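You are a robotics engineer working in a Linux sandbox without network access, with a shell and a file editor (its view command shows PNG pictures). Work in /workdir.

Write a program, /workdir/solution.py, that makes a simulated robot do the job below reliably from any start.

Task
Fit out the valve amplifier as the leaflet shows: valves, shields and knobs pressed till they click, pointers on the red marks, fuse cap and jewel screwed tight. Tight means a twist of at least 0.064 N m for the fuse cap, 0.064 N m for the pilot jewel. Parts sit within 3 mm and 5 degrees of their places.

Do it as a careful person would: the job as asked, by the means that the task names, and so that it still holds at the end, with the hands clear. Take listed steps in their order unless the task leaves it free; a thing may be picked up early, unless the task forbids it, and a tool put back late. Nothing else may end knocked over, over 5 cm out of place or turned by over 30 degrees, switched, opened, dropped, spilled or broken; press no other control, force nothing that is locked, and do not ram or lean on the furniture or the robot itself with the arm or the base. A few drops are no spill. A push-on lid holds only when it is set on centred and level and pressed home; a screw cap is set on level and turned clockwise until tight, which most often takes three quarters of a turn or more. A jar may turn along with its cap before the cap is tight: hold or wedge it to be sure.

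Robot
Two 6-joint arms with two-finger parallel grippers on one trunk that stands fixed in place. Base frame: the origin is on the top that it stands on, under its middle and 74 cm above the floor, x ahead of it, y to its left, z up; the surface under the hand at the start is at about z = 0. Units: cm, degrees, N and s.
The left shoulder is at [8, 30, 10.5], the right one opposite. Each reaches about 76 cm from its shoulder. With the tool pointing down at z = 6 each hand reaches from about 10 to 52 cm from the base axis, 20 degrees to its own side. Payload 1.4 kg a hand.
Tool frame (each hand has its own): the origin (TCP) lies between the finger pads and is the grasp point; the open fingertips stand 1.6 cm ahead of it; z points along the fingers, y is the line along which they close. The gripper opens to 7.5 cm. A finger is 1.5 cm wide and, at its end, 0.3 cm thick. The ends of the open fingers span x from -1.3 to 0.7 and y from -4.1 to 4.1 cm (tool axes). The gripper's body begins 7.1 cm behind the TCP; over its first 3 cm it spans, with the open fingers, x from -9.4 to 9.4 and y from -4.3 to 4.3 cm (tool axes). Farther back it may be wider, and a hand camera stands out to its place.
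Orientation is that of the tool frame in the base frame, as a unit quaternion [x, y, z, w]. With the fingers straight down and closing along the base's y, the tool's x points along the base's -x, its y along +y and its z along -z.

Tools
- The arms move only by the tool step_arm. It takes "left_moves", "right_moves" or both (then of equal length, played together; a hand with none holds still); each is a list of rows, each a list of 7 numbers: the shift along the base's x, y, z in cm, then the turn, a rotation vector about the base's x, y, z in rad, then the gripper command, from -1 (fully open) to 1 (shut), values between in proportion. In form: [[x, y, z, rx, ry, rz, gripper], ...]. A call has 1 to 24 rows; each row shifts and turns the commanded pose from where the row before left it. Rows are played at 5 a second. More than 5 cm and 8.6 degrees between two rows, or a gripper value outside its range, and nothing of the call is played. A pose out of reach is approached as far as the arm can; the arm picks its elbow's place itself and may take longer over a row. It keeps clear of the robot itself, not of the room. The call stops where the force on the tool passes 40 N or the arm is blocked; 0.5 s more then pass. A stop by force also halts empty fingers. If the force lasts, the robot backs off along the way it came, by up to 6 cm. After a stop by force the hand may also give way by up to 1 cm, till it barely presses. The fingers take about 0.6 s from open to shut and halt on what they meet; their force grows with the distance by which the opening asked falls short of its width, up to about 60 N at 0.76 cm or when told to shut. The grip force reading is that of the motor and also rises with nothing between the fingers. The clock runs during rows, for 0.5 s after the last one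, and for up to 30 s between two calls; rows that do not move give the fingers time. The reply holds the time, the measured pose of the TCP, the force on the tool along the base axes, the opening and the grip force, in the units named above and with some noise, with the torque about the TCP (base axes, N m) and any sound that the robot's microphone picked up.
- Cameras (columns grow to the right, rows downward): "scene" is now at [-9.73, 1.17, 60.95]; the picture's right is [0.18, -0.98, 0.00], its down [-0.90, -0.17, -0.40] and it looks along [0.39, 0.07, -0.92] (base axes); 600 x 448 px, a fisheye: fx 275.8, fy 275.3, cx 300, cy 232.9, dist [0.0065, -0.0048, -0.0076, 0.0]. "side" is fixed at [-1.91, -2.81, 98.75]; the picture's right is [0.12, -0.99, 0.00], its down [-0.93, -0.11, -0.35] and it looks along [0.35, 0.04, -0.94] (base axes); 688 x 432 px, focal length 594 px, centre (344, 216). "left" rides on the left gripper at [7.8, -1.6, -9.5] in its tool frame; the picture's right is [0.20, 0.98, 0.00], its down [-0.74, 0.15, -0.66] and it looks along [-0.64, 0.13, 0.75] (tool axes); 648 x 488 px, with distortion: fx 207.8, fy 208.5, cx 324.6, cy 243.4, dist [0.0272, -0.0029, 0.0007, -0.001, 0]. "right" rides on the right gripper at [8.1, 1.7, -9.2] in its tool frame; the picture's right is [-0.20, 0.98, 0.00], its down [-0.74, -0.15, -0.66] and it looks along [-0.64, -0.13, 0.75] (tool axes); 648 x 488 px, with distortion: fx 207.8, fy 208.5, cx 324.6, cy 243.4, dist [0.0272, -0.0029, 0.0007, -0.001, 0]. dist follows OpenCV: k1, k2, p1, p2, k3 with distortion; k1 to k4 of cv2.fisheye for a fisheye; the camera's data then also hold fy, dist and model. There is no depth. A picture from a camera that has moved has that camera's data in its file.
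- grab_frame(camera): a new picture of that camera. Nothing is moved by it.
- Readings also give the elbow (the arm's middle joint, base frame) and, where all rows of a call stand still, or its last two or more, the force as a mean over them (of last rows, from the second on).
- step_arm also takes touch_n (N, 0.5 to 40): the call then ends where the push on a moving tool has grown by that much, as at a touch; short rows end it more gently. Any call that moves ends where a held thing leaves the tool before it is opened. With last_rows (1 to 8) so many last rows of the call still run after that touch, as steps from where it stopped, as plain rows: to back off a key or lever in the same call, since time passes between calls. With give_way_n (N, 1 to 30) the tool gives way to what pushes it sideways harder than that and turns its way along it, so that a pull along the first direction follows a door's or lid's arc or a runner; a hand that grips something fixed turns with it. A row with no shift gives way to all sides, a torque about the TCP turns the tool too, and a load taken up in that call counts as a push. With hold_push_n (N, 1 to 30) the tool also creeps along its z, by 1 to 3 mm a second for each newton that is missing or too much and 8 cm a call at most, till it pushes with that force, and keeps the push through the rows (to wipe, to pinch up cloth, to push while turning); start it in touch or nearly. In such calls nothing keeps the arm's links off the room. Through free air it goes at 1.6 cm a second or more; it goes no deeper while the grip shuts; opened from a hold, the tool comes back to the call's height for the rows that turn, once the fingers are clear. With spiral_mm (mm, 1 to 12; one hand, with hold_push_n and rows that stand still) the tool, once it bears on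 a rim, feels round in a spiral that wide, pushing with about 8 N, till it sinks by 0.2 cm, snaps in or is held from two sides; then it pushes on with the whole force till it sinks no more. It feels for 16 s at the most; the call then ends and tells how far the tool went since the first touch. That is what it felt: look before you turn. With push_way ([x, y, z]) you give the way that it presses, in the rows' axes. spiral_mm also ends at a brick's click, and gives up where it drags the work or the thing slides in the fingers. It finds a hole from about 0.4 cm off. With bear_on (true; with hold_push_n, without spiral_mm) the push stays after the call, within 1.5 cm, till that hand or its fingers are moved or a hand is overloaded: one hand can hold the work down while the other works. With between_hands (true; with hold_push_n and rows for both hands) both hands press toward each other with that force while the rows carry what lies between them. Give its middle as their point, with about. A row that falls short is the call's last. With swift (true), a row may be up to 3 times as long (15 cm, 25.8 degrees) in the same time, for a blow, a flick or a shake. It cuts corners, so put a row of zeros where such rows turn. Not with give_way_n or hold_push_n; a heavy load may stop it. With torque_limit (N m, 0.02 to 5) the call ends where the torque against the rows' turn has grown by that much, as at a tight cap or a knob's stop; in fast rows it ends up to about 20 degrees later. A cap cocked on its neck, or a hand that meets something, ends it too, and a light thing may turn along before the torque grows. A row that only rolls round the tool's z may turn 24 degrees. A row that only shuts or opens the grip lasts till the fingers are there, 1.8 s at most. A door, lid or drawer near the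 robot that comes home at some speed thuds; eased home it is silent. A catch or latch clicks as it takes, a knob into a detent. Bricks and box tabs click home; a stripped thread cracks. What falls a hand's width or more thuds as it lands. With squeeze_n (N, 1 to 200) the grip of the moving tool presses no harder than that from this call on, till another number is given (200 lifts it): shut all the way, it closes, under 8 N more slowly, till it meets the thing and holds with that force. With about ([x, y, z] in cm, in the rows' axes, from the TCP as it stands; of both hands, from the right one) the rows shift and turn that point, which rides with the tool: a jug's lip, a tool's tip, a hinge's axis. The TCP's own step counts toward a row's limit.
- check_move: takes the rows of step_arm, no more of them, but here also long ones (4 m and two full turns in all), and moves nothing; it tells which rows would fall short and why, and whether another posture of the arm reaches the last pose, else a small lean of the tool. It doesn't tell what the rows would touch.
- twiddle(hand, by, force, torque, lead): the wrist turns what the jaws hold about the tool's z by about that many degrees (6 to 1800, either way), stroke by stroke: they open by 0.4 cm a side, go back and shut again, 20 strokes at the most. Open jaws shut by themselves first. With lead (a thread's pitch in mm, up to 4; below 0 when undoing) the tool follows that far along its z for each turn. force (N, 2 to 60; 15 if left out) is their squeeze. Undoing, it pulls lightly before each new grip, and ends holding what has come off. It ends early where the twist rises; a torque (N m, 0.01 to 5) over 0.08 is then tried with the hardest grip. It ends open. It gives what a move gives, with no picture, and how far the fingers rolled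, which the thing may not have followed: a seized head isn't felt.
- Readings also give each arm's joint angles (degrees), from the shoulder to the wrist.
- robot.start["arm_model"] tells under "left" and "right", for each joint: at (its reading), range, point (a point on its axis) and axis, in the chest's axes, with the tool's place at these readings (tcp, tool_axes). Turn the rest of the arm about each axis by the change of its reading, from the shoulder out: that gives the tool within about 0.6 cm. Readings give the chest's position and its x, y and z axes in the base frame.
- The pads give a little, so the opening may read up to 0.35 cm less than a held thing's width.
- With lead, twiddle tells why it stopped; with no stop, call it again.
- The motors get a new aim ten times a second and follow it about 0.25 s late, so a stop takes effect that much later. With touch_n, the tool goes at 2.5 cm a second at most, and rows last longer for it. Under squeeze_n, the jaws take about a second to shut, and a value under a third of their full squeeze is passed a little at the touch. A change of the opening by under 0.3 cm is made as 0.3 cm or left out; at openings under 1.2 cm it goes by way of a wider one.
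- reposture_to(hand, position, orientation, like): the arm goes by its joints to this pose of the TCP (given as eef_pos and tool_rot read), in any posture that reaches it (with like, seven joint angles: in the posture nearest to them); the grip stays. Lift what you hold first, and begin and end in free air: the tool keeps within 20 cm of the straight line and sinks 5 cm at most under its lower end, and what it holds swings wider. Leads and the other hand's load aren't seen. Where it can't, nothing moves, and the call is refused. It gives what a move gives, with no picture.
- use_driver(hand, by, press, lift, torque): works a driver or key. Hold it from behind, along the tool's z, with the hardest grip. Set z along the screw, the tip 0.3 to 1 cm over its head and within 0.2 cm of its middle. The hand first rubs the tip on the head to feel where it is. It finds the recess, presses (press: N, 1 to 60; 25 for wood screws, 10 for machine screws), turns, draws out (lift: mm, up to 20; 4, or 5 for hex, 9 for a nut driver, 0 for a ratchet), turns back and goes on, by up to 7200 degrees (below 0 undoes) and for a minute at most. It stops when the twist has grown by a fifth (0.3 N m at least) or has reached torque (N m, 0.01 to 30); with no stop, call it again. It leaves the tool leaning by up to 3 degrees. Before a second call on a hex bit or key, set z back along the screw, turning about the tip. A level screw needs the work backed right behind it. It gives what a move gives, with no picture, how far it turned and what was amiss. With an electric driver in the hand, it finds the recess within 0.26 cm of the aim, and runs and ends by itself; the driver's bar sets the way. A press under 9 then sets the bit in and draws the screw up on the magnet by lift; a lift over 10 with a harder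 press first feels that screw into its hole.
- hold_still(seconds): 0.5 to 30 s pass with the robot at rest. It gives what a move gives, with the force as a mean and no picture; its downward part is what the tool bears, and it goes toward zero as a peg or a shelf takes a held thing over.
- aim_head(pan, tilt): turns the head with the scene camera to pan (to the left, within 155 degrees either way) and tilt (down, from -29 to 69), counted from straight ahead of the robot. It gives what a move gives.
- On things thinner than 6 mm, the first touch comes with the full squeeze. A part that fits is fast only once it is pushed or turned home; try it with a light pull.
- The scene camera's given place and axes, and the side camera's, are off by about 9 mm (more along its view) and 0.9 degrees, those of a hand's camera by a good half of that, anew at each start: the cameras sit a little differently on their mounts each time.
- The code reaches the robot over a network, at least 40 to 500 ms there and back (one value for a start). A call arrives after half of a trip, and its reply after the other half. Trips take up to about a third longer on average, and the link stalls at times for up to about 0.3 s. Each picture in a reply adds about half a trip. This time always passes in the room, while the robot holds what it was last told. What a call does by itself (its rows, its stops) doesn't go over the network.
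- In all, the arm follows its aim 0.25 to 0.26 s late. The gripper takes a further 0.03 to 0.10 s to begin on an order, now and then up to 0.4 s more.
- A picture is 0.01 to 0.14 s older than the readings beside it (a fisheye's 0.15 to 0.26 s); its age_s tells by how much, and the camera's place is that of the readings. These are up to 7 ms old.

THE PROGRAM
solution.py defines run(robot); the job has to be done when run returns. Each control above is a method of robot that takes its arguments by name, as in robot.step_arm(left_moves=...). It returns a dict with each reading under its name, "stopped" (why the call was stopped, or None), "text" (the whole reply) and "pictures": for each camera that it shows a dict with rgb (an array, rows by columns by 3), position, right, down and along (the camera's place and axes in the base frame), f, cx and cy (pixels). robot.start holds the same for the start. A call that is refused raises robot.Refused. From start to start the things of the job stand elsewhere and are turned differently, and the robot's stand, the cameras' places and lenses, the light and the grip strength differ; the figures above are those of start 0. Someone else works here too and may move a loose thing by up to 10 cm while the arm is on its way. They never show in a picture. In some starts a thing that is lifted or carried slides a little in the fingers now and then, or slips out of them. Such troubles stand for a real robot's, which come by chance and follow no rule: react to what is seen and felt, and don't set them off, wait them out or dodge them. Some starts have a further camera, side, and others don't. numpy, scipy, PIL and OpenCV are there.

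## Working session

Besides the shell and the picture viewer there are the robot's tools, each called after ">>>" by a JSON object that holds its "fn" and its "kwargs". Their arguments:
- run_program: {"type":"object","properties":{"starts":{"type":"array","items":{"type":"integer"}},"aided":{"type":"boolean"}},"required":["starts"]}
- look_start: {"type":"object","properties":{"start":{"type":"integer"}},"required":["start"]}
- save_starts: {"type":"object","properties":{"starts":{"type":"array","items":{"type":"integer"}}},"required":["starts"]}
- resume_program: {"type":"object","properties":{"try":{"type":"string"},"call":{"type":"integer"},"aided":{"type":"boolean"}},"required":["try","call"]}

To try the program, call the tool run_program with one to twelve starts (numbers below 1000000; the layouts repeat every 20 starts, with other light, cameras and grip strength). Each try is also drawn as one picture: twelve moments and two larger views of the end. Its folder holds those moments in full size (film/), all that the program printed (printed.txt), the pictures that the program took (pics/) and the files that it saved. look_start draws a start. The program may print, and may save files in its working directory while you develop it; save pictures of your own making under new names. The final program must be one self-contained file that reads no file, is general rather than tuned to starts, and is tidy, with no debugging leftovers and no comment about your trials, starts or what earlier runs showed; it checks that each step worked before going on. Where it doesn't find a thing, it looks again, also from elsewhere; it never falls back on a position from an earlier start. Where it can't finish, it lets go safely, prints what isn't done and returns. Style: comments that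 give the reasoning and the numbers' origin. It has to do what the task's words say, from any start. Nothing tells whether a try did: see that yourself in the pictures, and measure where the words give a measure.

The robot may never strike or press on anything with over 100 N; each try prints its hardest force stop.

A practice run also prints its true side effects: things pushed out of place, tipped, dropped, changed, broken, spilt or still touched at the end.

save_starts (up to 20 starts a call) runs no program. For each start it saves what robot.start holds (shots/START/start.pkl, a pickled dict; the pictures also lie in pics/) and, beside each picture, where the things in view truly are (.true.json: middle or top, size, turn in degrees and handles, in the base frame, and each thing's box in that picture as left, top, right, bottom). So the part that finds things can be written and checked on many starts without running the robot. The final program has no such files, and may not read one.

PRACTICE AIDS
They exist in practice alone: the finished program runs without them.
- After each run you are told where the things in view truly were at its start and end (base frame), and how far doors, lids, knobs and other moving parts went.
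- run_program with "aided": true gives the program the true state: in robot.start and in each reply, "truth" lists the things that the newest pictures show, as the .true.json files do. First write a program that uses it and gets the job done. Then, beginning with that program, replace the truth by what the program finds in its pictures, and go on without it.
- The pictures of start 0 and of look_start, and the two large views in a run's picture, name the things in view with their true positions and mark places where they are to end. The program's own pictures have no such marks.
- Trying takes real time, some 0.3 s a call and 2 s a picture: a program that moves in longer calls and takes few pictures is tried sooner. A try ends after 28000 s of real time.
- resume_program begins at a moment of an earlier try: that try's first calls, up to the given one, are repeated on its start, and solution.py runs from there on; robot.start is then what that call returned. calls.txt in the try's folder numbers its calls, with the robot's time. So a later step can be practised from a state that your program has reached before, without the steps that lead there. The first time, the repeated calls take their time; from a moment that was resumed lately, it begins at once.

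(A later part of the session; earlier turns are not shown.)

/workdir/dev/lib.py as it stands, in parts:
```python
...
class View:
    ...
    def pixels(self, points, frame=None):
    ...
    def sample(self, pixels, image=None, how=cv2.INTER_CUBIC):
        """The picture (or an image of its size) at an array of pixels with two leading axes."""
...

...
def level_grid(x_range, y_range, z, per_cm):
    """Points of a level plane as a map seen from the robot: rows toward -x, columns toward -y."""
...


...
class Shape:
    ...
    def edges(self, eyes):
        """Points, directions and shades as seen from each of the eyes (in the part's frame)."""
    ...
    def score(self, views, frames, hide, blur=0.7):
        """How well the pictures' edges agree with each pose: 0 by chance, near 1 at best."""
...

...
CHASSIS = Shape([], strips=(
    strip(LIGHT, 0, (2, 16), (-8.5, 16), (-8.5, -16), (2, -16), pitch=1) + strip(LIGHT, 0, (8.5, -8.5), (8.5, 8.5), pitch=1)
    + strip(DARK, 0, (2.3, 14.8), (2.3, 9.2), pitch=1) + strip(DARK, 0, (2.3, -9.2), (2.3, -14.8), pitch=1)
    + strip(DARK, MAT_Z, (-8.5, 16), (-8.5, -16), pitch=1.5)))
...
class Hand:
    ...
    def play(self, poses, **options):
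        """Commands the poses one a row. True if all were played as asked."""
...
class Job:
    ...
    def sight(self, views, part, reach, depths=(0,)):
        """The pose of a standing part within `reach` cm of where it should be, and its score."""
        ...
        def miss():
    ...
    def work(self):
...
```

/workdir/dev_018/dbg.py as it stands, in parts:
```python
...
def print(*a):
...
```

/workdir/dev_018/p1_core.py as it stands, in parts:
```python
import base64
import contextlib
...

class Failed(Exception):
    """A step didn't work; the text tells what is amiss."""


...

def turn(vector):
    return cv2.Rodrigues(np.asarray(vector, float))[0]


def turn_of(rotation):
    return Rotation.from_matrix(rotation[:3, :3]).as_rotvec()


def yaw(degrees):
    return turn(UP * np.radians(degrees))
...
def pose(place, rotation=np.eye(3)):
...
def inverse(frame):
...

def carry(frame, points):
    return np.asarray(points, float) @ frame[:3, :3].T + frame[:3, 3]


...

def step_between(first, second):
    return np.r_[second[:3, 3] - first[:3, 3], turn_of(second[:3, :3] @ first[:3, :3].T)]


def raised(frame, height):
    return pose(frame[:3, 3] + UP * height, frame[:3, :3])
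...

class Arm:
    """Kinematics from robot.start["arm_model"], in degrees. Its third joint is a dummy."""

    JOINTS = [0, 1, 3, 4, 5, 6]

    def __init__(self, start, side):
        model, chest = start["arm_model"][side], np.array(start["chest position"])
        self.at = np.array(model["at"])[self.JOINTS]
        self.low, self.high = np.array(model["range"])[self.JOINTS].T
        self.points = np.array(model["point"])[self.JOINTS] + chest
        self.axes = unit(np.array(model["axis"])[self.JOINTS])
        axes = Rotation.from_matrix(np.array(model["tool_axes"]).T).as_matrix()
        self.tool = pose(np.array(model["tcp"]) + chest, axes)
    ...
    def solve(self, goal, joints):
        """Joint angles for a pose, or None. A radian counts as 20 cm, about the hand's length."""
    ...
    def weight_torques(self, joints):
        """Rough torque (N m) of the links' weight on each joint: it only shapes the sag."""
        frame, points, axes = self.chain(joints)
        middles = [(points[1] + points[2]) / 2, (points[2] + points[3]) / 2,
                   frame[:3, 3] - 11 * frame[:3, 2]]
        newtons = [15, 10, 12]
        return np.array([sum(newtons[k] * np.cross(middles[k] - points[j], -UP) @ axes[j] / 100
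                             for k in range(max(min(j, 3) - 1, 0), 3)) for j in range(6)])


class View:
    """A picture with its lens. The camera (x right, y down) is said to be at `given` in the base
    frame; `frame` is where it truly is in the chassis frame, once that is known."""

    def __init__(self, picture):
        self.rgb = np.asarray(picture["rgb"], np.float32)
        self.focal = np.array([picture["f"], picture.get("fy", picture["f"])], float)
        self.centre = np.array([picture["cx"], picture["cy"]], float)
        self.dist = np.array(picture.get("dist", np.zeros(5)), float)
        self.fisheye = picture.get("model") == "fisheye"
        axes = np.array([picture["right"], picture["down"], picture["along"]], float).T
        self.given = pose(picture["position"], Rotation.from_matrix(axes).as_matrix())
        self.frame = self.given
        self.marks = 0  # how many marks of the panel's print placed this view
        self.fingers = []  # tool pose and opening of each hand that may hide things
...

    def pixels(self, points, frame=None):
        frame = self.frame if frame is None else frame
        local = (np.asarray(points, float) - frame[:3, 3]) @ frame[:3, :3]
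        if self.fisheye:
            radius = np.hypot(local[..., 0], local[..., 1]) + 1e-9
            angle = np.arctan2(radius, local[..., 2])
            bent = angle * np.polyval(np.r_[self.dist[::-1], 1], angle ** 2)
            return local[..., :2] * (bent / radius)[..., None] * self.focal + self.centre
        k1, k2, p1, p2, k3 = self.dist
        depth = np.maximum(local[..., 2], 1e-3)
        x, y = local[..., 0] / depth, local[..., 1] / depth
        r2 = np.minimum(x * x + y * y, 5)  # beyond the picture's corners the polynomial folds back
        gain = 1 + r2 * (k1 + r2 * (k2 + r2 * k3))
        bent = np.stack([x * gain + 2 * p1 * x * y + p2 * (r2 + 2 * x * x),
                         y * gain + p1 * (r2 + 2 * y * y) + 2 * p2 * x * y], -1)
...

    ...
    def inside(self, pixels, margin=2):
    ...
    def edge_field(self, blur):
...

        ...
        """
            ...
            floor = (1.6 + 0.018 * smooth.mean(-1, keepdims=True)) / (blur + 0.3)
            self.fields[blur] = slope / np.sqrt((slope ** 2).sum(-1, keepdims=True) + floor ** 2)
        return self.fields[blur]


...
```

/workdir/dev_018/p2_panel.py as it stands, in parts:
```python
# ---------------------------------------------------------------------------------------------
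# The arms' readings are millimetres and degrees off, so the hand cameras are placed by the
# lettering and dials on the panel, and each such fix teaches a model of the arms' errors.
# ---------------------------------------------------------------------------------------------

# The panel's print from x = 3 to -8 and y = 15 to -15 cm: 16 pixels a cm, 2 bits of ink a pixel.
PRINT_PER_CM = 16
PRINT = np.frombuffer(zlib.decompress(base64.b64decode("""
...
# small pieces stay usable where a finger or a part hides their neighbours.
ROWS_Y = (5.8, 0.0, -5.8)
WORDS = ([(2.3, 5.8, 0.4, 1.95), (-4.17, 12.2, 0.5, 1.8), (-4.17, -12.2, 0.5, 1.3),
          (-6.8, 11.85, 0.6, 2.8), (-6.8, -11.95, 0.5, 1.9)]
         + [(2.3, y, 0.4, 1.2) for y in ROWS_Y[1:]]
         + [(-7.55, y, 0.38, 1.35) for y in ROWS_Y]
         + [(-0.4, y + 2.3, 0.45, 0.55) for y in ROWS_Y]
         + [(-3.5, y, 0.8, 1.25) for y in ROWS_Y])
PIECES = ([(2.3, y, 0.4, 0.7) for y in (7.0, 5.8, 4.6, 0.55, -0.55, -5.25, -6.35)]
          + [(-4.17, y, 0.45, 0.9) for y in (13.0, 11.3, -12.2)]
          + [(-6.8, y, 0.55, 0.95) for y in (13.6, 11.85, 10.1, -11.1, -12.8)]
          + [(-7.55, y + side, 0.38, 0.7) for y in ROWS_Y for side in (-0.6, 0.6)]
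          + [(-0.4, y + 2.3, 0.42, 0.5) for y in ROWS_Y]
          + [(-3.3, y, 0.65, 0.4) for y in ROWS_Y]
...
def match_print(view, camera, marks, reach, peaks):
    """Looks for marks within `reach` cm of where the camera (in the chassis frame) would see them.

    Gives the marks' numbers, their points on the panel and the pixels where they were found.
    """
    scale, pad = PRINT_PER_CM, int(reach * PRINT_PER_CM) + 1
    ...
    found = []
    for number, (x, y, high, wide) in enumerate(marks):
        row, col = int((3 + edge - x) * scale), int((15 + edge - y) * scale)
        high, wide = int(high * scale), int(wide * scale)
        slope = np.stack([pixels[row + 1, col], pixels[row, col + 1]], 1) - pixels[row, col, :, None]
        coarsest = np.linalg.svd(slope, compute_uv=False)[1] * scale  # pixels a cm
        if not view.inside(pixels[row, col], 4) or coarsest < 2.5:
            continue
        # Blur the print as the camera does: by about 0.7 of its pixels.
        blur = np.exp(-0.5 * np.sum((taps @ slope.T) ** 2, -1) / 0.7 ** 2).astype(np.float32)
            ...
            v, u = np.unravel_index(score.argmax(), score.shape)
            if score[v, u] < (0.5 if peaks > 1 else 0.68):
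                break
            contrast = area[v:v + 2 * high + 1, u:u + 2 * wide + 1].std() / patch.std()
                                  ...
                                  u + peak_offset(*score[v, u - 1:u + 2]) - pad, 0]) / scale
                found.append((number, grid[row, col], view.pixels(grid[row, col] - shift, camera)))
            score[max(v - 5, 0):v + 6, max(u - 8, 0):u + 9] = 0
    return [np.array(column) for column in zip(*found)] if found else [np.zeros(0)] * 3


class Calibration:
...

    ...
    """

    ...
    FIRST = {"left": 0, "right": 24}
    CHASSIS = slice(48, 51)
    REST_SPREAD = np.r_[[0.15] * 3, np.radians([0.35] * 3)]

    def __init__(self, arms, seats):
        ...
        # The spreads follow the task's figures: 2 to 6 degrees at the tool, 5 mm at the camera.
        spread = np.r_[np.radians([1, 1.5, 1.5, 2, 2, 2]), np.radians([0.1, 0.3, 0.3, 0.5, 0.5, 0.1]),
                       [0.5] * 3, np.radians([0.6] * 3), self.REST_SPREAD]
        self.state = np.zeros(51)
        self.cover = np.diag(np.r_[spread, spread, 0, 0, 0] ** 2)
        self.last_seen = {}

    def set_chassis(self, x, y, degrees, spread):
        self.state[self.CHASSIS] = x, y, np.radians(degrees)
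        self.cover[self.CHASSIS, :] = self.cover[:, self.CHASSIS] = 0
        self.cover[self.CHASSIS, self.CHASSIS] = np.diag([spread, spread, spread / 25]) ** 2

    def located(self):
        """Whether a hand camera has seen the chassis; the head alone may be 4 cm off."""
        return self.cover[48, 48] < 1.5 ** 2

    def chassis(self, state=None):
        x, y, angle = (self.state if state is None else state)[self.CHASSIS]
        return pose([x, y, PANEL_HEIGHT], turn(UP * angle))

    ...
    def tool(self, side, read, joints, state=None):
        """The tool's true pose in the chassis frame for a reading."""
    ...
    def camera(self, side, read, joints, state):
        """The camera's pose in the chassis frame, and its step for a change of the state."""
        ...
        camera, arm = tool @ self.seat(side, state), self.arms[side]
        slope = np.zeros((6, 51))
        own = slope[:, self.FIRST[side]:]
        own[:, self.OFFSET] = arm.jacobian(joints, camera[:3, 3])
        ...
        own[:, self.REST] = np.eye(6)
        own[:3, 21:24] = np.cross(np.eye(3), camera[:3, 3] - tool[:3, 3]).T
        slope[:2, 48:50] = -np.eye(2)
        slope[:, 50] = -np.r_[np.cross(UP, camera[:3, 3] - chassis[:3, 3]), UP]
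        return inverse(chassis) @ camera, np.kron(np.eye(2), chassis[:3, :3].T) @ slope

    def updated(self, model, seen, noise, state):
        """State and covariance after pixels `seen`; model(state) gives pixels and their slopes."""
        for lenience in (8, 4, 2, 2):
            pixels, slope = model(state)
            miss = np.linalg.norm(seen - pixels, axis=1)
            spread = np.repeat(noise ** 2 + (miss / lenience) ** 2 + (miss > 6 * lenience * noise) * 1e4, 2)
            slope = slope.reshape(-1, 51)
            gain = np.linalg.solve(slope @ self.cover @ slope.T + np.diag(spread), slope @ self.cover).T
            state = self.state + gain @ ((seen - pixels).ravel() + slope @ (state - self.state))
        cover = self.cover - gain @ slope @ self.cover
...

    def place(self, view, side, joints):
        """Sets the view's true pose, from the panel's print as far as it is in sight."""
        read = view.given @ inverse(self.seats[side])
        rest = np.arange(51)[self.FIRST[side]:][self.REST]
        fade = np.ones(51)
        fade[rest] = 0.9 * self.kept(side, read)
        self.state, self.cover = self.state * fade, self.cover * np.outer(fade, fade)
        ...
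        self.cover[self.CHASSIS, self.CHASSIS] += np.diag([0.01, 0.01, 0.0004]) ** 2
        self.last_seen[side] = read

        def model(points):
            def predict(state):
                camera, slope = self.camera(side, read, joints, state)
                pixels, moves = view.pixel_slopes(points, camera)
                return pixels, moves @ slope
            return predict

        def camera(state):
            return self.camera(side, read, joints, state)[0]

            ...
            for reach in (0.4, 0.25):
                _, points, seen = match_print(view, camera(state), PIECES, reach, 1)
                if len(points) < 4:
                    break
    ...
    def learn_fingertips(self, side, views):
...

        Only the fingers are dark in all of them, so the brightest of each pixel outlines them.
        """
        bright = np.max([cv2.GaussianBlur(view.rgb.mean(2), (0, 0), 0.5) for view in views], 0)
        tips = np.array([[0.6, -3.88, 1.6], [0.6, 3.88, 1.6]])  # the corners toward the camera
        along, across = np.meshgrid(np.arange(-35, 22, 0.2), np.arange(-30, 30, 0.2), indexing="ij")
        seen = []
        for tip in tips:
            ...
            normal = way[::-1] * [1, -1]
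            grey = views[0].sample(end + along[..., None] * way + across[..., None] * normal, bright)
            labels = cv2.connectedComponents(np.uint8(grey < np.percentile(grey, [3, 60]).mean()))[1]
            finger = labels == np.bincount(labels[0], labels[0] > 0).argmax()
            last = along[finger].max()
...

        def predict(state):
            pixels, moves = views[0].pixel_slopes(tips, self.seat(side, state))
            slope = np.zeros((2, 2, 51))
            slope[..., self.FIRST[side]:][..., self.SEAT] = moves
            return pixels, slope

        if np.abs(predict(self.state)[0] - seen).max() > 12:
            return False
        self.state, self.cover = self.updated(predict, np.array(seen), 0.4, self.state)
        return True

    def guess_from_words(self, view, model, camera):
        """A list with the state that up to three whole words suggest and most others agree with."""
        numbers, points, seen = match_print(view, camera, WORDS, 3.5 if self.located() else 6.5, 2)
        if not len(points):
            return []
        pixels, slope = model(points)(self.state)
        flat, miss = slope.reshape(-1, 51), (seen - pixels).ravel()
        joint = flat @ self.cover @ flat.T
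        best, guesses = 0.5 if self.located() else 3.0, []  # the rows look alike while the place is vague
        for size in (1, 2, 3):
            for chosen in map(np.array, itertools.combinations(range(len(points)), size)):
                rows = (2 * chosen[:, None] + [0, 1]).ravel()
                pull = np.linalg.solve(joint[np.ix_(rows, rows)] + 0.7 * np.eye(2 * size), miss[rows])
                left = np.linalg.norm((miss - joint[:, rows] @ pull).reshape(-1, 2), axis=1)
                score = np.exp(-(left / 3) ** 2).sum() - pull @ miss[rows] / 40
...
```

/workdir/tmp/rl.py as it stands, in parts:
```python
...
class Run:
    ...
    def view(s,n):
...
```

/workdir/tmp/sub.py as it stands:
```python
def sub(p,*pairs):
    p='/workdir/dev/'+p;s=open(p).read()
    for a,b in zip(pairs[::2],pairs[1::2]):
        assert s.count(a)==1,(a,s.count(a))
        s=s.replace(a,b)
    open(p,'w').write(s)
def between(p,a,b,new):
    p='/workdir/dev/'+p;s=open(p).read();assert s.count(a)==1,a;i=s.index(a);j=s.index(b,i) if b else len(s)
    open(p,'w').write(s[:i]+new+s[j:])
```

```bash
cd /workdir; cat dev/build.py; wc solution.py; awk '{n=length($0)} n>100{a++} n>105{b++} n>110{c++} n>120{d++} END{print a,b,c,d}' solution.py; python3 -m pyflakes solution.py 2>&1 | head; python3 -m pycodestyle --max-line-length=110 solution.py 2>&1 | tail -3; python3 -c "import black" 2>&1; python3 --version; grep -n '^PRINT = np.frombuffer' -A3 solution.py | cut -c1-120; awk '/^PRINT = np.frombuffer/{f=1} f{n++} /np.uint8\)$/{if(f){print n; exit}}' solution.py
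```

```text
import sys,textwrap,glob
src=''.join(open(f).read() for f in sorted(glob.glob('/workdir/dev/p[0-9]_*.py')))
src=src.replace('@PRINT@','\n'.join(textwrap.wrap(open('/workdir/tmp/print.txt').read(),96)))
open('/workdir/dev/lib.py','w').write(src)
extra=''.join(open(f).read() for f in sys.argv[1:])
open('/workdir/solution.py','w').write((src+extra).rstrip()+'\n')
 1726 11248 90761 solution.py
99 51 18 3
python3.13: No module named pyflakes
python3.13: No module named pycodestyle
Traceback (most recent call last):
  File "<string>", line 1, in <module>
    import black
ModuleNotFoundError: No module named 'black'
Python 3.13.15
222:PRINT = np.frombuffer(zlib.decompress(base64.b64decode("""
223-eNrtnE9M21Ycx98z2FYTbeshmUQynGnqAbol7LBDqVr0HK2NtF1cKWaCibaHtCJSabUJbaQCmuRQpGmTPFbohtQunUJGQvdP
224-cqvACmW97LCLmdRW2nbwgVANpI0DnQpSywyBxn8eUzU7Xae+7yFYP/v58/zz+/3eH9sAQET0tEgAPIpCQfv7WAVH+RxfaC+J
225-+bbd2YKk3yVCAW1UySgviAJBhDbrSc3n5s+Ony/lbnY0Hlu9p9+VGzk2fHa0PW4qER8eOjaabx2xy50v+fmwclWtbwbLRf2u
25
```

View /workdir/start0/pics/000_side.png

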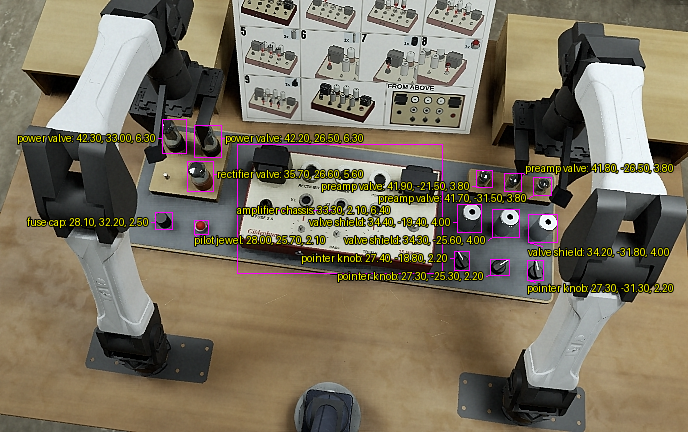

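```bash
cd /workdir/tmp; cat rl.py | head -50; ls ../runs/018_start32/pics | head -8; ls ../shots | tr '\n' ' '
```

```text
import sys,pickle,json,glob,os;sys.path.insert(0,'/workdir/dev');sys.path.insert(0,'/workdir/tmp')
from lib import *
from mont import mont
np.set_printoptions(precision=2,suppress=True,linewidth=200)
KINDS={k.name:k for k in (RECTIFIER,POWER,PREAMP,SHIELD,FUSE,CAP,JEWEL,KNOB)}
class Run:
    def __init__(s,d):
        s.d=d=d if '/' in d else '/workdir/runs/'+d;s.log=pickle.load(open(d+'/log.pkl','rb'));s.v={l['n']:l for l in s.log if l['what']=='view'}
        s.pics={side:[(f,json.load(open(f))) for f in sorted(glob.glob(d+'/pics/*_%s.json'%side),key=lambda f:int(os.path.basename(f).split('_')[0]))[1:]] for side in('left','right')}
        s.file={}
        for side in s.pics:
            ls=[l for l in s.v.values() if l['side']==side];it=iter(s.pics[side])
            for l in ls:
                for f,j in it:
                    if np.abs(np.array(j['position'])-l['given'][:3,3]).max()<1e-3: s.file[l['n']]=(f,j);break
    def view(s,n):
        f,j=s.file[n];l=s.v[n];v=View(dict(j,rgb=cv2.imread(f[:-5]+'.png')[...,::-1]));v.frame=l['frame'];v.marks=l['marks'];v.fingers=l['fingers'];v.posts=l['posts'];v.n=n;v.side=l['side'];v.file=f[:-5]+'.png';return v
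    def events(s,*what): return [l for l in s.log if l['what'] in what]
def hider(floor,near):
    def hide(points,view):
        o=Obstacles();o.posts={i:p for i,p in enumerate(view.posts) if np.linalg.norm(p[:2]-near[:2])>1.2}
        eye=view.frame[:3,3];h=(points[...,2]<floor)|o.hide(points,eye)
        for t,w in view.fingers: h|=behind_fingers(points,eye,t,w)
        return h
    return hide
def draw(v,S,T,hide,size=300,text='',zoom=.65,dots=True):
    p,u,n,sh,shown=S.outline(v,T[None],hide);u=u[0];c=(u.min(0)+u.max(0))/2;half=max((u.max(0)-u.min(0)).max()*zoom,18);k=size/(2*half)
    M=np.array([[-k,0,size/2+k*c[0]],[0,-k,size/2+k*c[1]]]);a=cv2.warpAffine(v.rgb,M,(size,size),flags=cv2.INTER_CUBIC)
    a=(255*(np.clip(a,0,255)/255)**.65).astype(np.uint8)[...,::-1].copy()
    if dots:
      for q,s in zip(u@M[:,:2].T+M[:,2],shown[0]): cv2.circle(a,(int(q[0]*16),int(q[1]*16)),18,(0,255,0) if s else (0,0,255),-1,cv2.LINE_AA,4)
    cv2.putText(a,text,(2,12),0,.42,(0,255,255),1);return a
000_left.json
000_left.png
000_right.json
000_right.png
000_scene.json
000_scene.png
000_side.json
000_side.png
0 1 10 11 12 13 14 15 16 17 18 19 2 25 3 30 4 5 6 7 8 9 
```

```bash
cd /workdir/tmp; cat > q31.py <<'E'
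from rl import *
P=[];L=[]
for d in ['014_start%d'%s for s in range(24,32)]+['018_start%d'%s for s in range(32,44)]:
    r=Run(d);ns=sorted(r.v)[:16];n=max(ns,key=lambda n:r.v[n]['marks']);v=r.view(n)
    g=level_grid((-8,-2),(-9,9),0,16);P.append(np.clip(v.sample(v.pixels(g)),0,255).astype(np.uint8)[...,::-1])
    n=ns[0];v=r.view(n)
    sc=sorted(glob.glob(r.d+'/pics/*_scene.png'))[1];im=cv2.imread(sc);L.append(cv2.resize(im[85:235,215:405],None,fx=1.5,fy=1.5,interpolation=cv2.INTER_CUBIC))
cv2.imwrite('m1.png',np.vstack([np.hstack(P[i:i+4]) for i in range(0,20,4)]))
cv2.imwrite('m2.png',np.vstack([np.hstack(L[i:i+5]) for i in range(0,20,5)]))
E
python3 q31.py
```

```text
(no output)
```

View /workdir/tmp/m1.png

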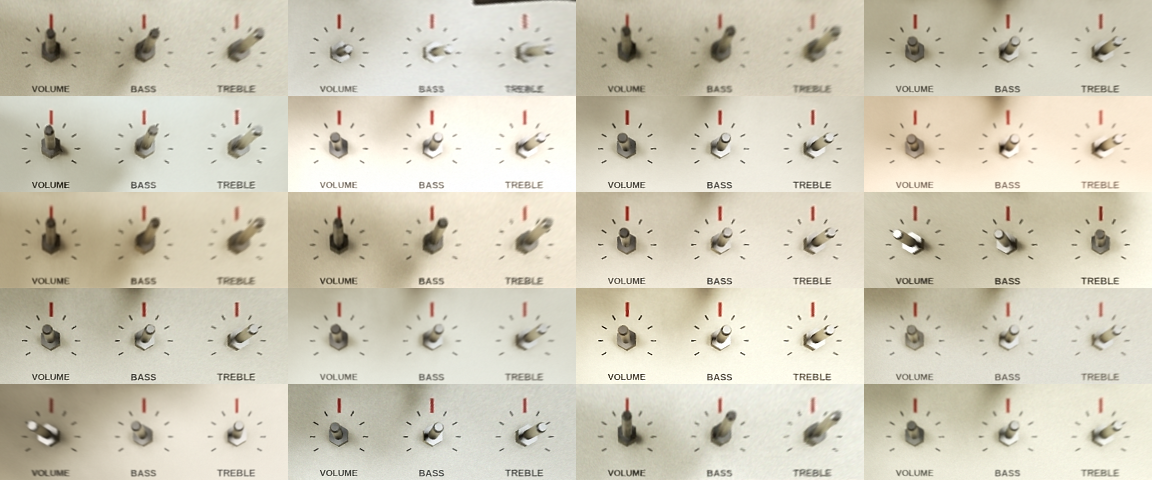

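View /workdir/tmp/m2.png

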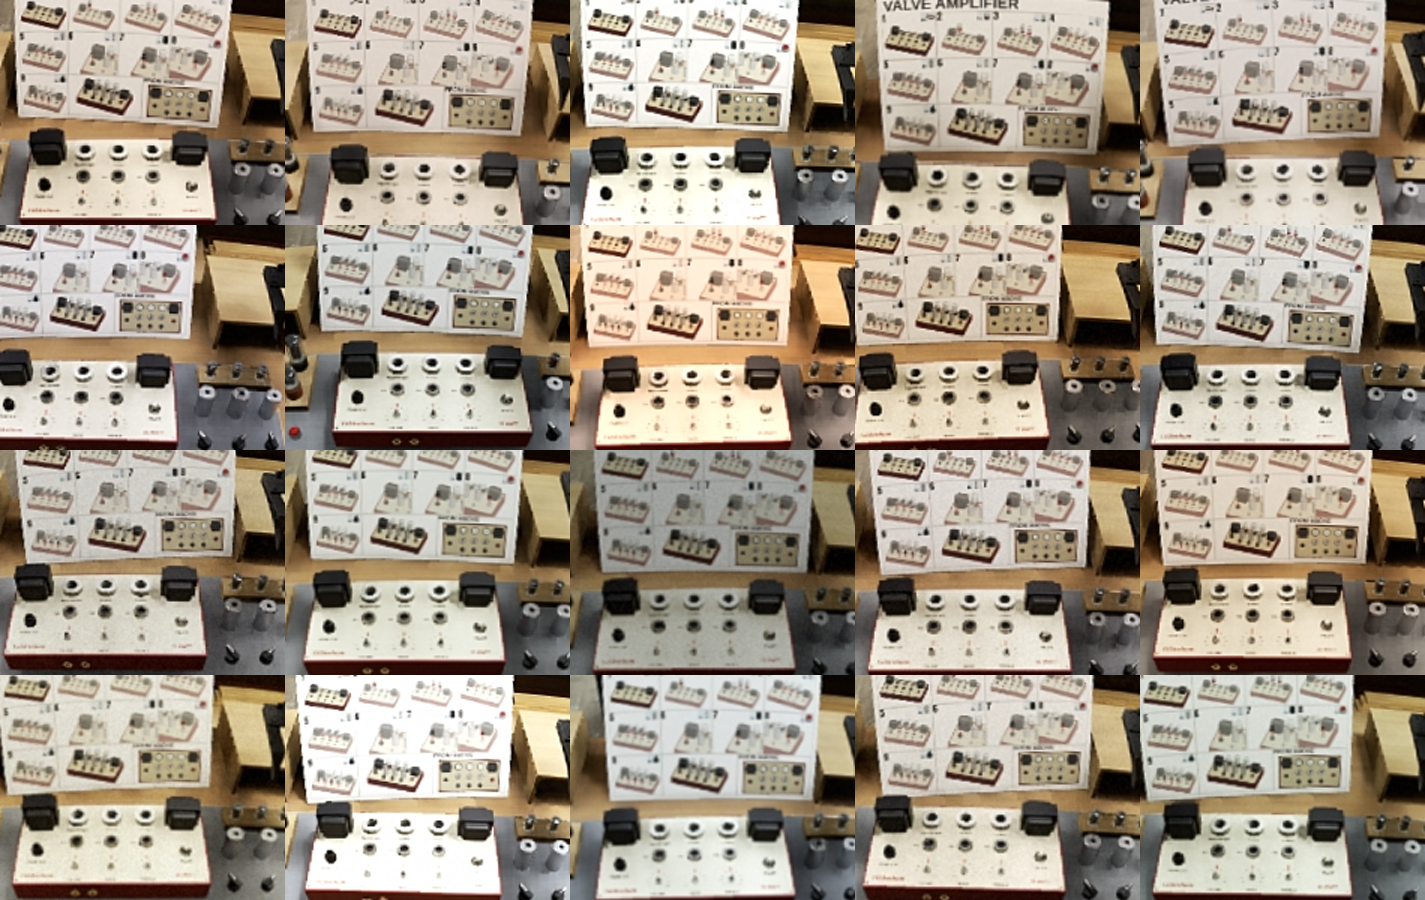

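```bash
cd /workdir; cd tmp; python3 - <<'E'
from sub import *
between('p1_core.py','import base64','class Failed','''"""Fits out the valve amplifier in the leaflet's order.

The head camera finds the chassis, and the hand cameras find the loose parts by their edges. The
arms' readings are millimetres and degrees off, while some seats leave under a millimetre of play.
So each picture from a hand is placed by the print on the panel, which also teaches a model of the
arms' errors. One hand brings a part over its seat, the other watches from the side, and the part
is lowered once both cameras see it centred. Push fits are pressed till their click is heard; the
fuse cap and the jewel are turned till the torque rises.

The sizes of the amplifier, its parts and the fingers are taken from the cameras' pictures of them.
Where the amplifier and the parts stand is found by looking.

Lengths are in cm and poses are 4 x 4 matrices. Unless said otherwise they are in the chassis frame:
its origin is the middle of the panel, x is toward the transformers, y to the left and z up.
"""

import base64
import contextlib
import dataclasses
import functools
import itertools
import re
import zlib

import cv2
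import numpy as np
from scipy.spatial.transform import Rotation

# ---------------------------------------------------------------------------------------------
# Poses, arms and cameras
# ---------------------------------------------------------------------------------------------

UP = np.array([0.0, 0.0, 1.0])
PANEL_HEIGHT = 6.52  # over the table; the chassis stands on the job board
TABLE_Z, MAT_Z, RACK_Z = -PANEL_HEIGHT, -5.4, -3.7  # the table, the board's mat, the racks' top


''')
sub('p1_core.py',
'''def turn(vector):
''','''def turn(vector):
    """The rotation matrix for a rotation vector."""
''',
'''def turn_of(rotation):
    return Rotation.from_matrix(rotation[:3, :3]).as_rotvec()


''','',
'''def carry(frame, points):
''','''def carry(frame, points):
    """Points given in a frame, in the axes that the frame is given in."""
''',
'''def step_between(first, second):
    return np.r_[second[:3, 3] - first[:3, 3], turn_of(second[:3, :3] @ first[:3, :3].T)]
''','''def step_between(first, second):
    """The step by which the first frame is nudged onto the second."""
    rotation = Rotation.from_matrix(second[:3, :3] @ first[:3, :3].T)
    return np.r_[second[:3, 3] - first[:3, 3], rotation.as_rotvec()]
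''',
'''class Arm:
    """Kinematics from robot.start["arm_model"], in degrees. Its third joint is a dummy."""
''','''def read_pose(reply, side):
    """The tool's pose in the base frame, as the motors tell it."""
    return pose(reply[side + "_eef_pos"], Rotation.from_quat(reply[side + "_tool_rot"]).as_matrix())


class Arm:
    """Kinematics from robot.start["arm_model"], in degrees and in the base frame."""
''',
'''    JOINTS = [0, 1, 3, 4, 5, 6]
''','''    JOINTS = [0, 1, 3, 4, 5, 6]  # the third of the seven readings never moves
''',
'''        newtons = [15, 10, 12]
''','''        newtons = [15, 10, 12]  # upper arm, forearm and hand
''',
'''    """A picture with its lens. The camera (x right, y down) is said to be at `given` in the base
    frame; `frame` is where it truly is in the chassis frame, once that is known."""
''','''    """A picture with its lens.

    The camera (x right, y down) is said to be at `given` in the base frame; `frame` is where it
    truly is in the chassis frame, once that is known.
    """
''',
'''    def pixels(self, points, frame=None):
''','''    def pixels(self, points, frame=None):
        """Where points show in the picture, by OpenCV's two lens models."""
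''',
'''            self.fields[blur] = slope / np.sqrt((slope ** 2).sum(-1, keepdims=True) + floor ** 2)
''','''            self.fields[blur] = slope / np.sqrt((slope ** 2).sum(-1, keepdims=True) + floor ** 2)
''')

sub('p2_panel.py',
'''# The arms' readings are millimetres and degrees off, so the hand cameras are placed by the
# lettering and dials on the panel, and each such fix teaches a model of the arms' errors.
''','''# Placing the hand cameras by the lettering and the dials on the panel
''',
'''# The panel's print from x = 3 to -8 and y = 15 to -15 cm: 16 pixels a cm, 2 bits of ink a pixel.
''','''# A drawing of the panel's print from x = 3 to -8 and y = 15 to -15 cm, as seen from straight above:
# 16 pixels a cm, 2 bits of ink a pixel, packed so that the program needs no other file.
''',
'''ROWS_Y = (5.8, 0.0, -5.8)
''','''ROWS_Y = (5.8, 0.0, -5.8)  # each row has a big socket, a small one and a dial
''',
'''        slope = np.stack([pixels[row + 1, col], pixels[row, col + 1]], 1) - pixels[row, col, :, None]
        coarsest = np.linalg.svd(slope, compute_uv=False)[1] * scale  # pixels a cm
        if not view.inside(pixels[row, col], 4) or coarsest < 2.5:
            continue
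''','''        point, pixel = grid[row, col], pixels[row, col]
        slope = np.stack([pixels[row + 1, col] - pixel, pixels[row, col + 1] - pixel], 1)
        coarsest = np.linalg.svd(slope, compute_uv=False)[1] * scale  # pixels a cm
        if not view.inside(pixel, 4) or coarsest < 2.5:  # coarser, a letter is under two pixels
            continue
''',
'''            if score[v, u] < (0.5 if peaks > 1 else 0.68):
''','''            if score[v, u] < (0.5 if peaks > 1 else 0.68):  # several peaks get sifted afterwards
''',
'''                found.append((number, grid[row, col], view.pixels(grid[row, col] - shift, camera)))
''','''                found.append((point, view.pixels(point - shift, camera)))
''',
'''    Gives the marks' numbers, their points on the panel and the pixels where they were found.
''','''    Gives the marks' points on the panel and the pixels where they were found, up to `peaks` each.
''',
'''    """Looks for marks within `reach` cm of where the camera (in the chassis frame) would see them.
''','''    """Looks for marks within `reach` cm of where a camera at this pose would see them.
''',
'''    for number, (x, y, high, wide) in enumerate(marks):
''','''    for x, y, high, wide in marks:
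''',
'''if found else [np.zeros(0)] * 3
''','''if found else [np.zeros(0)] * 2
''',
'''    CHASSIS = slice(48, 51)
''','''    CHASSIS = slice(48, 51)  # x, y and its turn (rad) in the base frame
    SIZE = 51
''',
'''        spread = np.r_[np.radians([1, 1.5, 1.5, 2, 2, 2]), np.radians([0.1, 0.3, 0.3, 0.5, 0.5, 0.1]),
                       [0.5] * 3, np.radians([0.6] * 3), self.REST_SPREAD]
        self.state = np.zeros(51)
''','''        spread = np.r_[np.radians([1, 1.5, 1.5, 2, 2, 2]),
                       np.radians([0.1, 0.3, 0.3, 0.5, 0.5, 0.1]),
                       [0.5] * 3, np.radians([0.6] * 3), self.REST_SPREAD]
        self.state = np.zeros(self.SIZE)
''',
'''    def set_chassis(self, x, y, degrees, spread):
''','''    def set_chassis(self, x, y, degrees, spread):
        """Starts from a rough place, good to `spread` cm and as much at 25 cm from the middle."""
''',
'''        return self.cover[48, 48] < 1.5 ** 2
''','''        return np.diag(self.cover)[self.CHASSIS][0] < 1.5 ** 2
''',
'''    def chassis(self, state=None):
''','''    def chassis(self, state=None):
        """The chassis frame in the base frame."""
''',
'''        slope = np.zeros((6, 51))
''','''        slope = np.zeros((6, self.SIZE))
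''',
'''        own[:3, 21:24] = np.cross(np.eye(3), camera[:3, 3] - tool[:3, 3]).T
        slope[:2, 48:50] = -np.eye(2)
        slope[:, 50] = -np.r_[np.cross(UP, camera[:3, 3] - chassis[:3, 3]), UP]
''','''        own[:, self.REST][:3, 3:] = np.cross(np.eye(3), camera[:3, 3] - tool[:3, 3]).T
        swing = np.r_[np.cross(UP, camera[:3, 3] - chassis[:3, 3]), UP]
        slope[:, self.CHASSIS] = -np.column_stack([np.eye(6, 2), swing])
''',
'''        """State and covariance after pixels `seen`; model(state) gives pixels and their slopes."""
''','''        """State and covariance after pixels `seen`; model(state) gives pixels and their slopes.

        Round by round a pixel counts the less the farther it is off, so wrong matches drop out.
        """
''',
'''            spread = np.repeat(noise ** 2 + (miss / lenience) ** 2 + (miss > 6 * lenience * noise) * 1e4, 2)
            slope = slope.reshape(-1, 51)
            gain = np.linalg.solve(slope @ self.cover @ slope.T + np.diag(spread), slope @ self.cover).T
''','''            spread = noise ** 2 + (miss / lenience) ** 2 + (miss > 6 * lenience * noise) * 1e4
            slope = slope.reshape(-1, self.SIZE)
            joint = slope @ self.cover @ slope.T + np.diag(np.repeat(spread, 2))
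            gain = np.linalg.solve(joint, slope @ self.cover).T
''',
'''    def place(self, view, side, joints):
        """Sets the view's true pose, from the panel's print as far as it is in sight."""
        read = view.given @ inverse(self.seats[side])
        rest = np.arange(51)[self.FIRST[side]:][self.REST]
        fade = np.ones(51)
''','''    def advance(self, side, read):
        """Lets the rest fade as the arm moves on; the board may creep by 0.1 mm under the work."""
        rest = np.arange(self.SIZE)[self.FIRST[side]:][self.REST]
        fade = np.ones(self.SIZE)
''',
'''        self.last_seen[side] = read

''','''        self.last_seen[side] = read

    def place(self, view, side, joints):
        """Sets the view's true pose, from the panel's print as far as it is in sight.

        A fix counts where most of the marks, and four at least, agree with it to 0.8 pixels.
        """
        read = view.given @ inverse(self.seats[side])
        self.advance(side, read)

''',
'''                _, points, seen = match_print(view, camera(state), PIECES, reach, 1)
''','''                points, seen = match_print(view, camera(state), PIECES, reach, 1)
''',
'''        Only the fingers are dark in all of them, so the brightest of each pixel outlines them.
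''','''        Only the fingers are dark in all of them, so the brightest of each pixel outlines them.
        A tip over 12 pixels (7 mm) from its given place is taken for a misreading and left out.
''',
'''        along, across = np.meshgrid(np.arange(-35, 22, 0.2), np.arange(-30, 30, 0.2), indexing="ij")
''','''        along, across = np.mgrid[-35:22:0.2, -30:30:0.2]  # pixels round a tip
''',
'''            grey = views[0].sample(end + along[..., None] * way + across[..., None] * normal, bright)
            labels = cv2.connectedComponents(np.uint8(grey < np.percentile(grey, [3, 60]).mean()))[1]
''','''            pixels = end + along[..., None] * way + across[..., None] * normal
            grey = views[0].sample(pixels, bright)
            dark = grey < np.percentile(grey, [3, 60]).mean()
            labels = cv2.connectedComponents(np.uint8(dark))[1]
''',
'''            slope = np.zeros((2, 2, 51))
''','''            slope = np.zeros((2, 2, self.SIZE))
''',
'''        if np.abs(predict(self.state)[0] - seen).max() > 12:
            return False
        self.state, self.cover = self.updated(predict, np.array(seen), 0.4, self.state)
        return True
''','''        if np.abs(predict(self.state)[0] - seen).max() <= 12:
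            self.state, self.cover = self.updated(predict, np.array(seen), 0.4, self.state)
''',
'''        """A list with the state that up to three whole words suggest and most others agree with."""
        numbers, points, seen = match_print(view, camera, WORDS, 3.5 if self.located() else 6.5, 2)
''','''        """A list with the state that up to three whole words suggest and most others agree with.

        The rows look alike, so while the chassis' place is vague over three words have to agree.
        """
        reach, best, guesses = (3.5, 0.5, []) if self.located() else (6.5, 3.0, [])
        points, seen = match_print(view, camera, WORDS, reach, 2)
''',
'''        flat, miss = slope.reshape(-1, 51), (seen - pixels).ravel()
''','''        flat, miss = slope.reshape(-1, self.SIZE), (seen - pixels).ravel()
''',
'''        best, guesses = 0.5 if self.located() else 3.0, []  # the rows look alike while the place is vague
''','',
'''                pull = np.linalg.solve(joint[np.ix_(rows, rows)] + 0.7 * np.eye(2 * size), miss[rows])
''','''                own = joint[np.ix_(rows, rows)] + 0.7 * np.eye(2 * size)
                pull = np.linalg.solve(own, miss[rows])
''')
E
cd ..; awk 'length($0)>100{print FILENAME":"FNR": "$0}' dev/p1_core.py dev/p2_panel.py; python3 -c "
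import numpy as np
a,b=np.meshgrid(np.arange(-35, 22, 0.2), np.arange(-30, 30, 0.2), indexing='ij');c,d=np.mgrid[-35:22:0.2, -30:30:0.2];print(a.shape,c.shape,abs(a-c).max(),abs(b-d).max())"; grep -n "turn_of" dev/p*.py dev/dbg.py
```

```text
(285, 300) (285, 300) 8.029132914089132e-13 2.2026824808563106e-13
```

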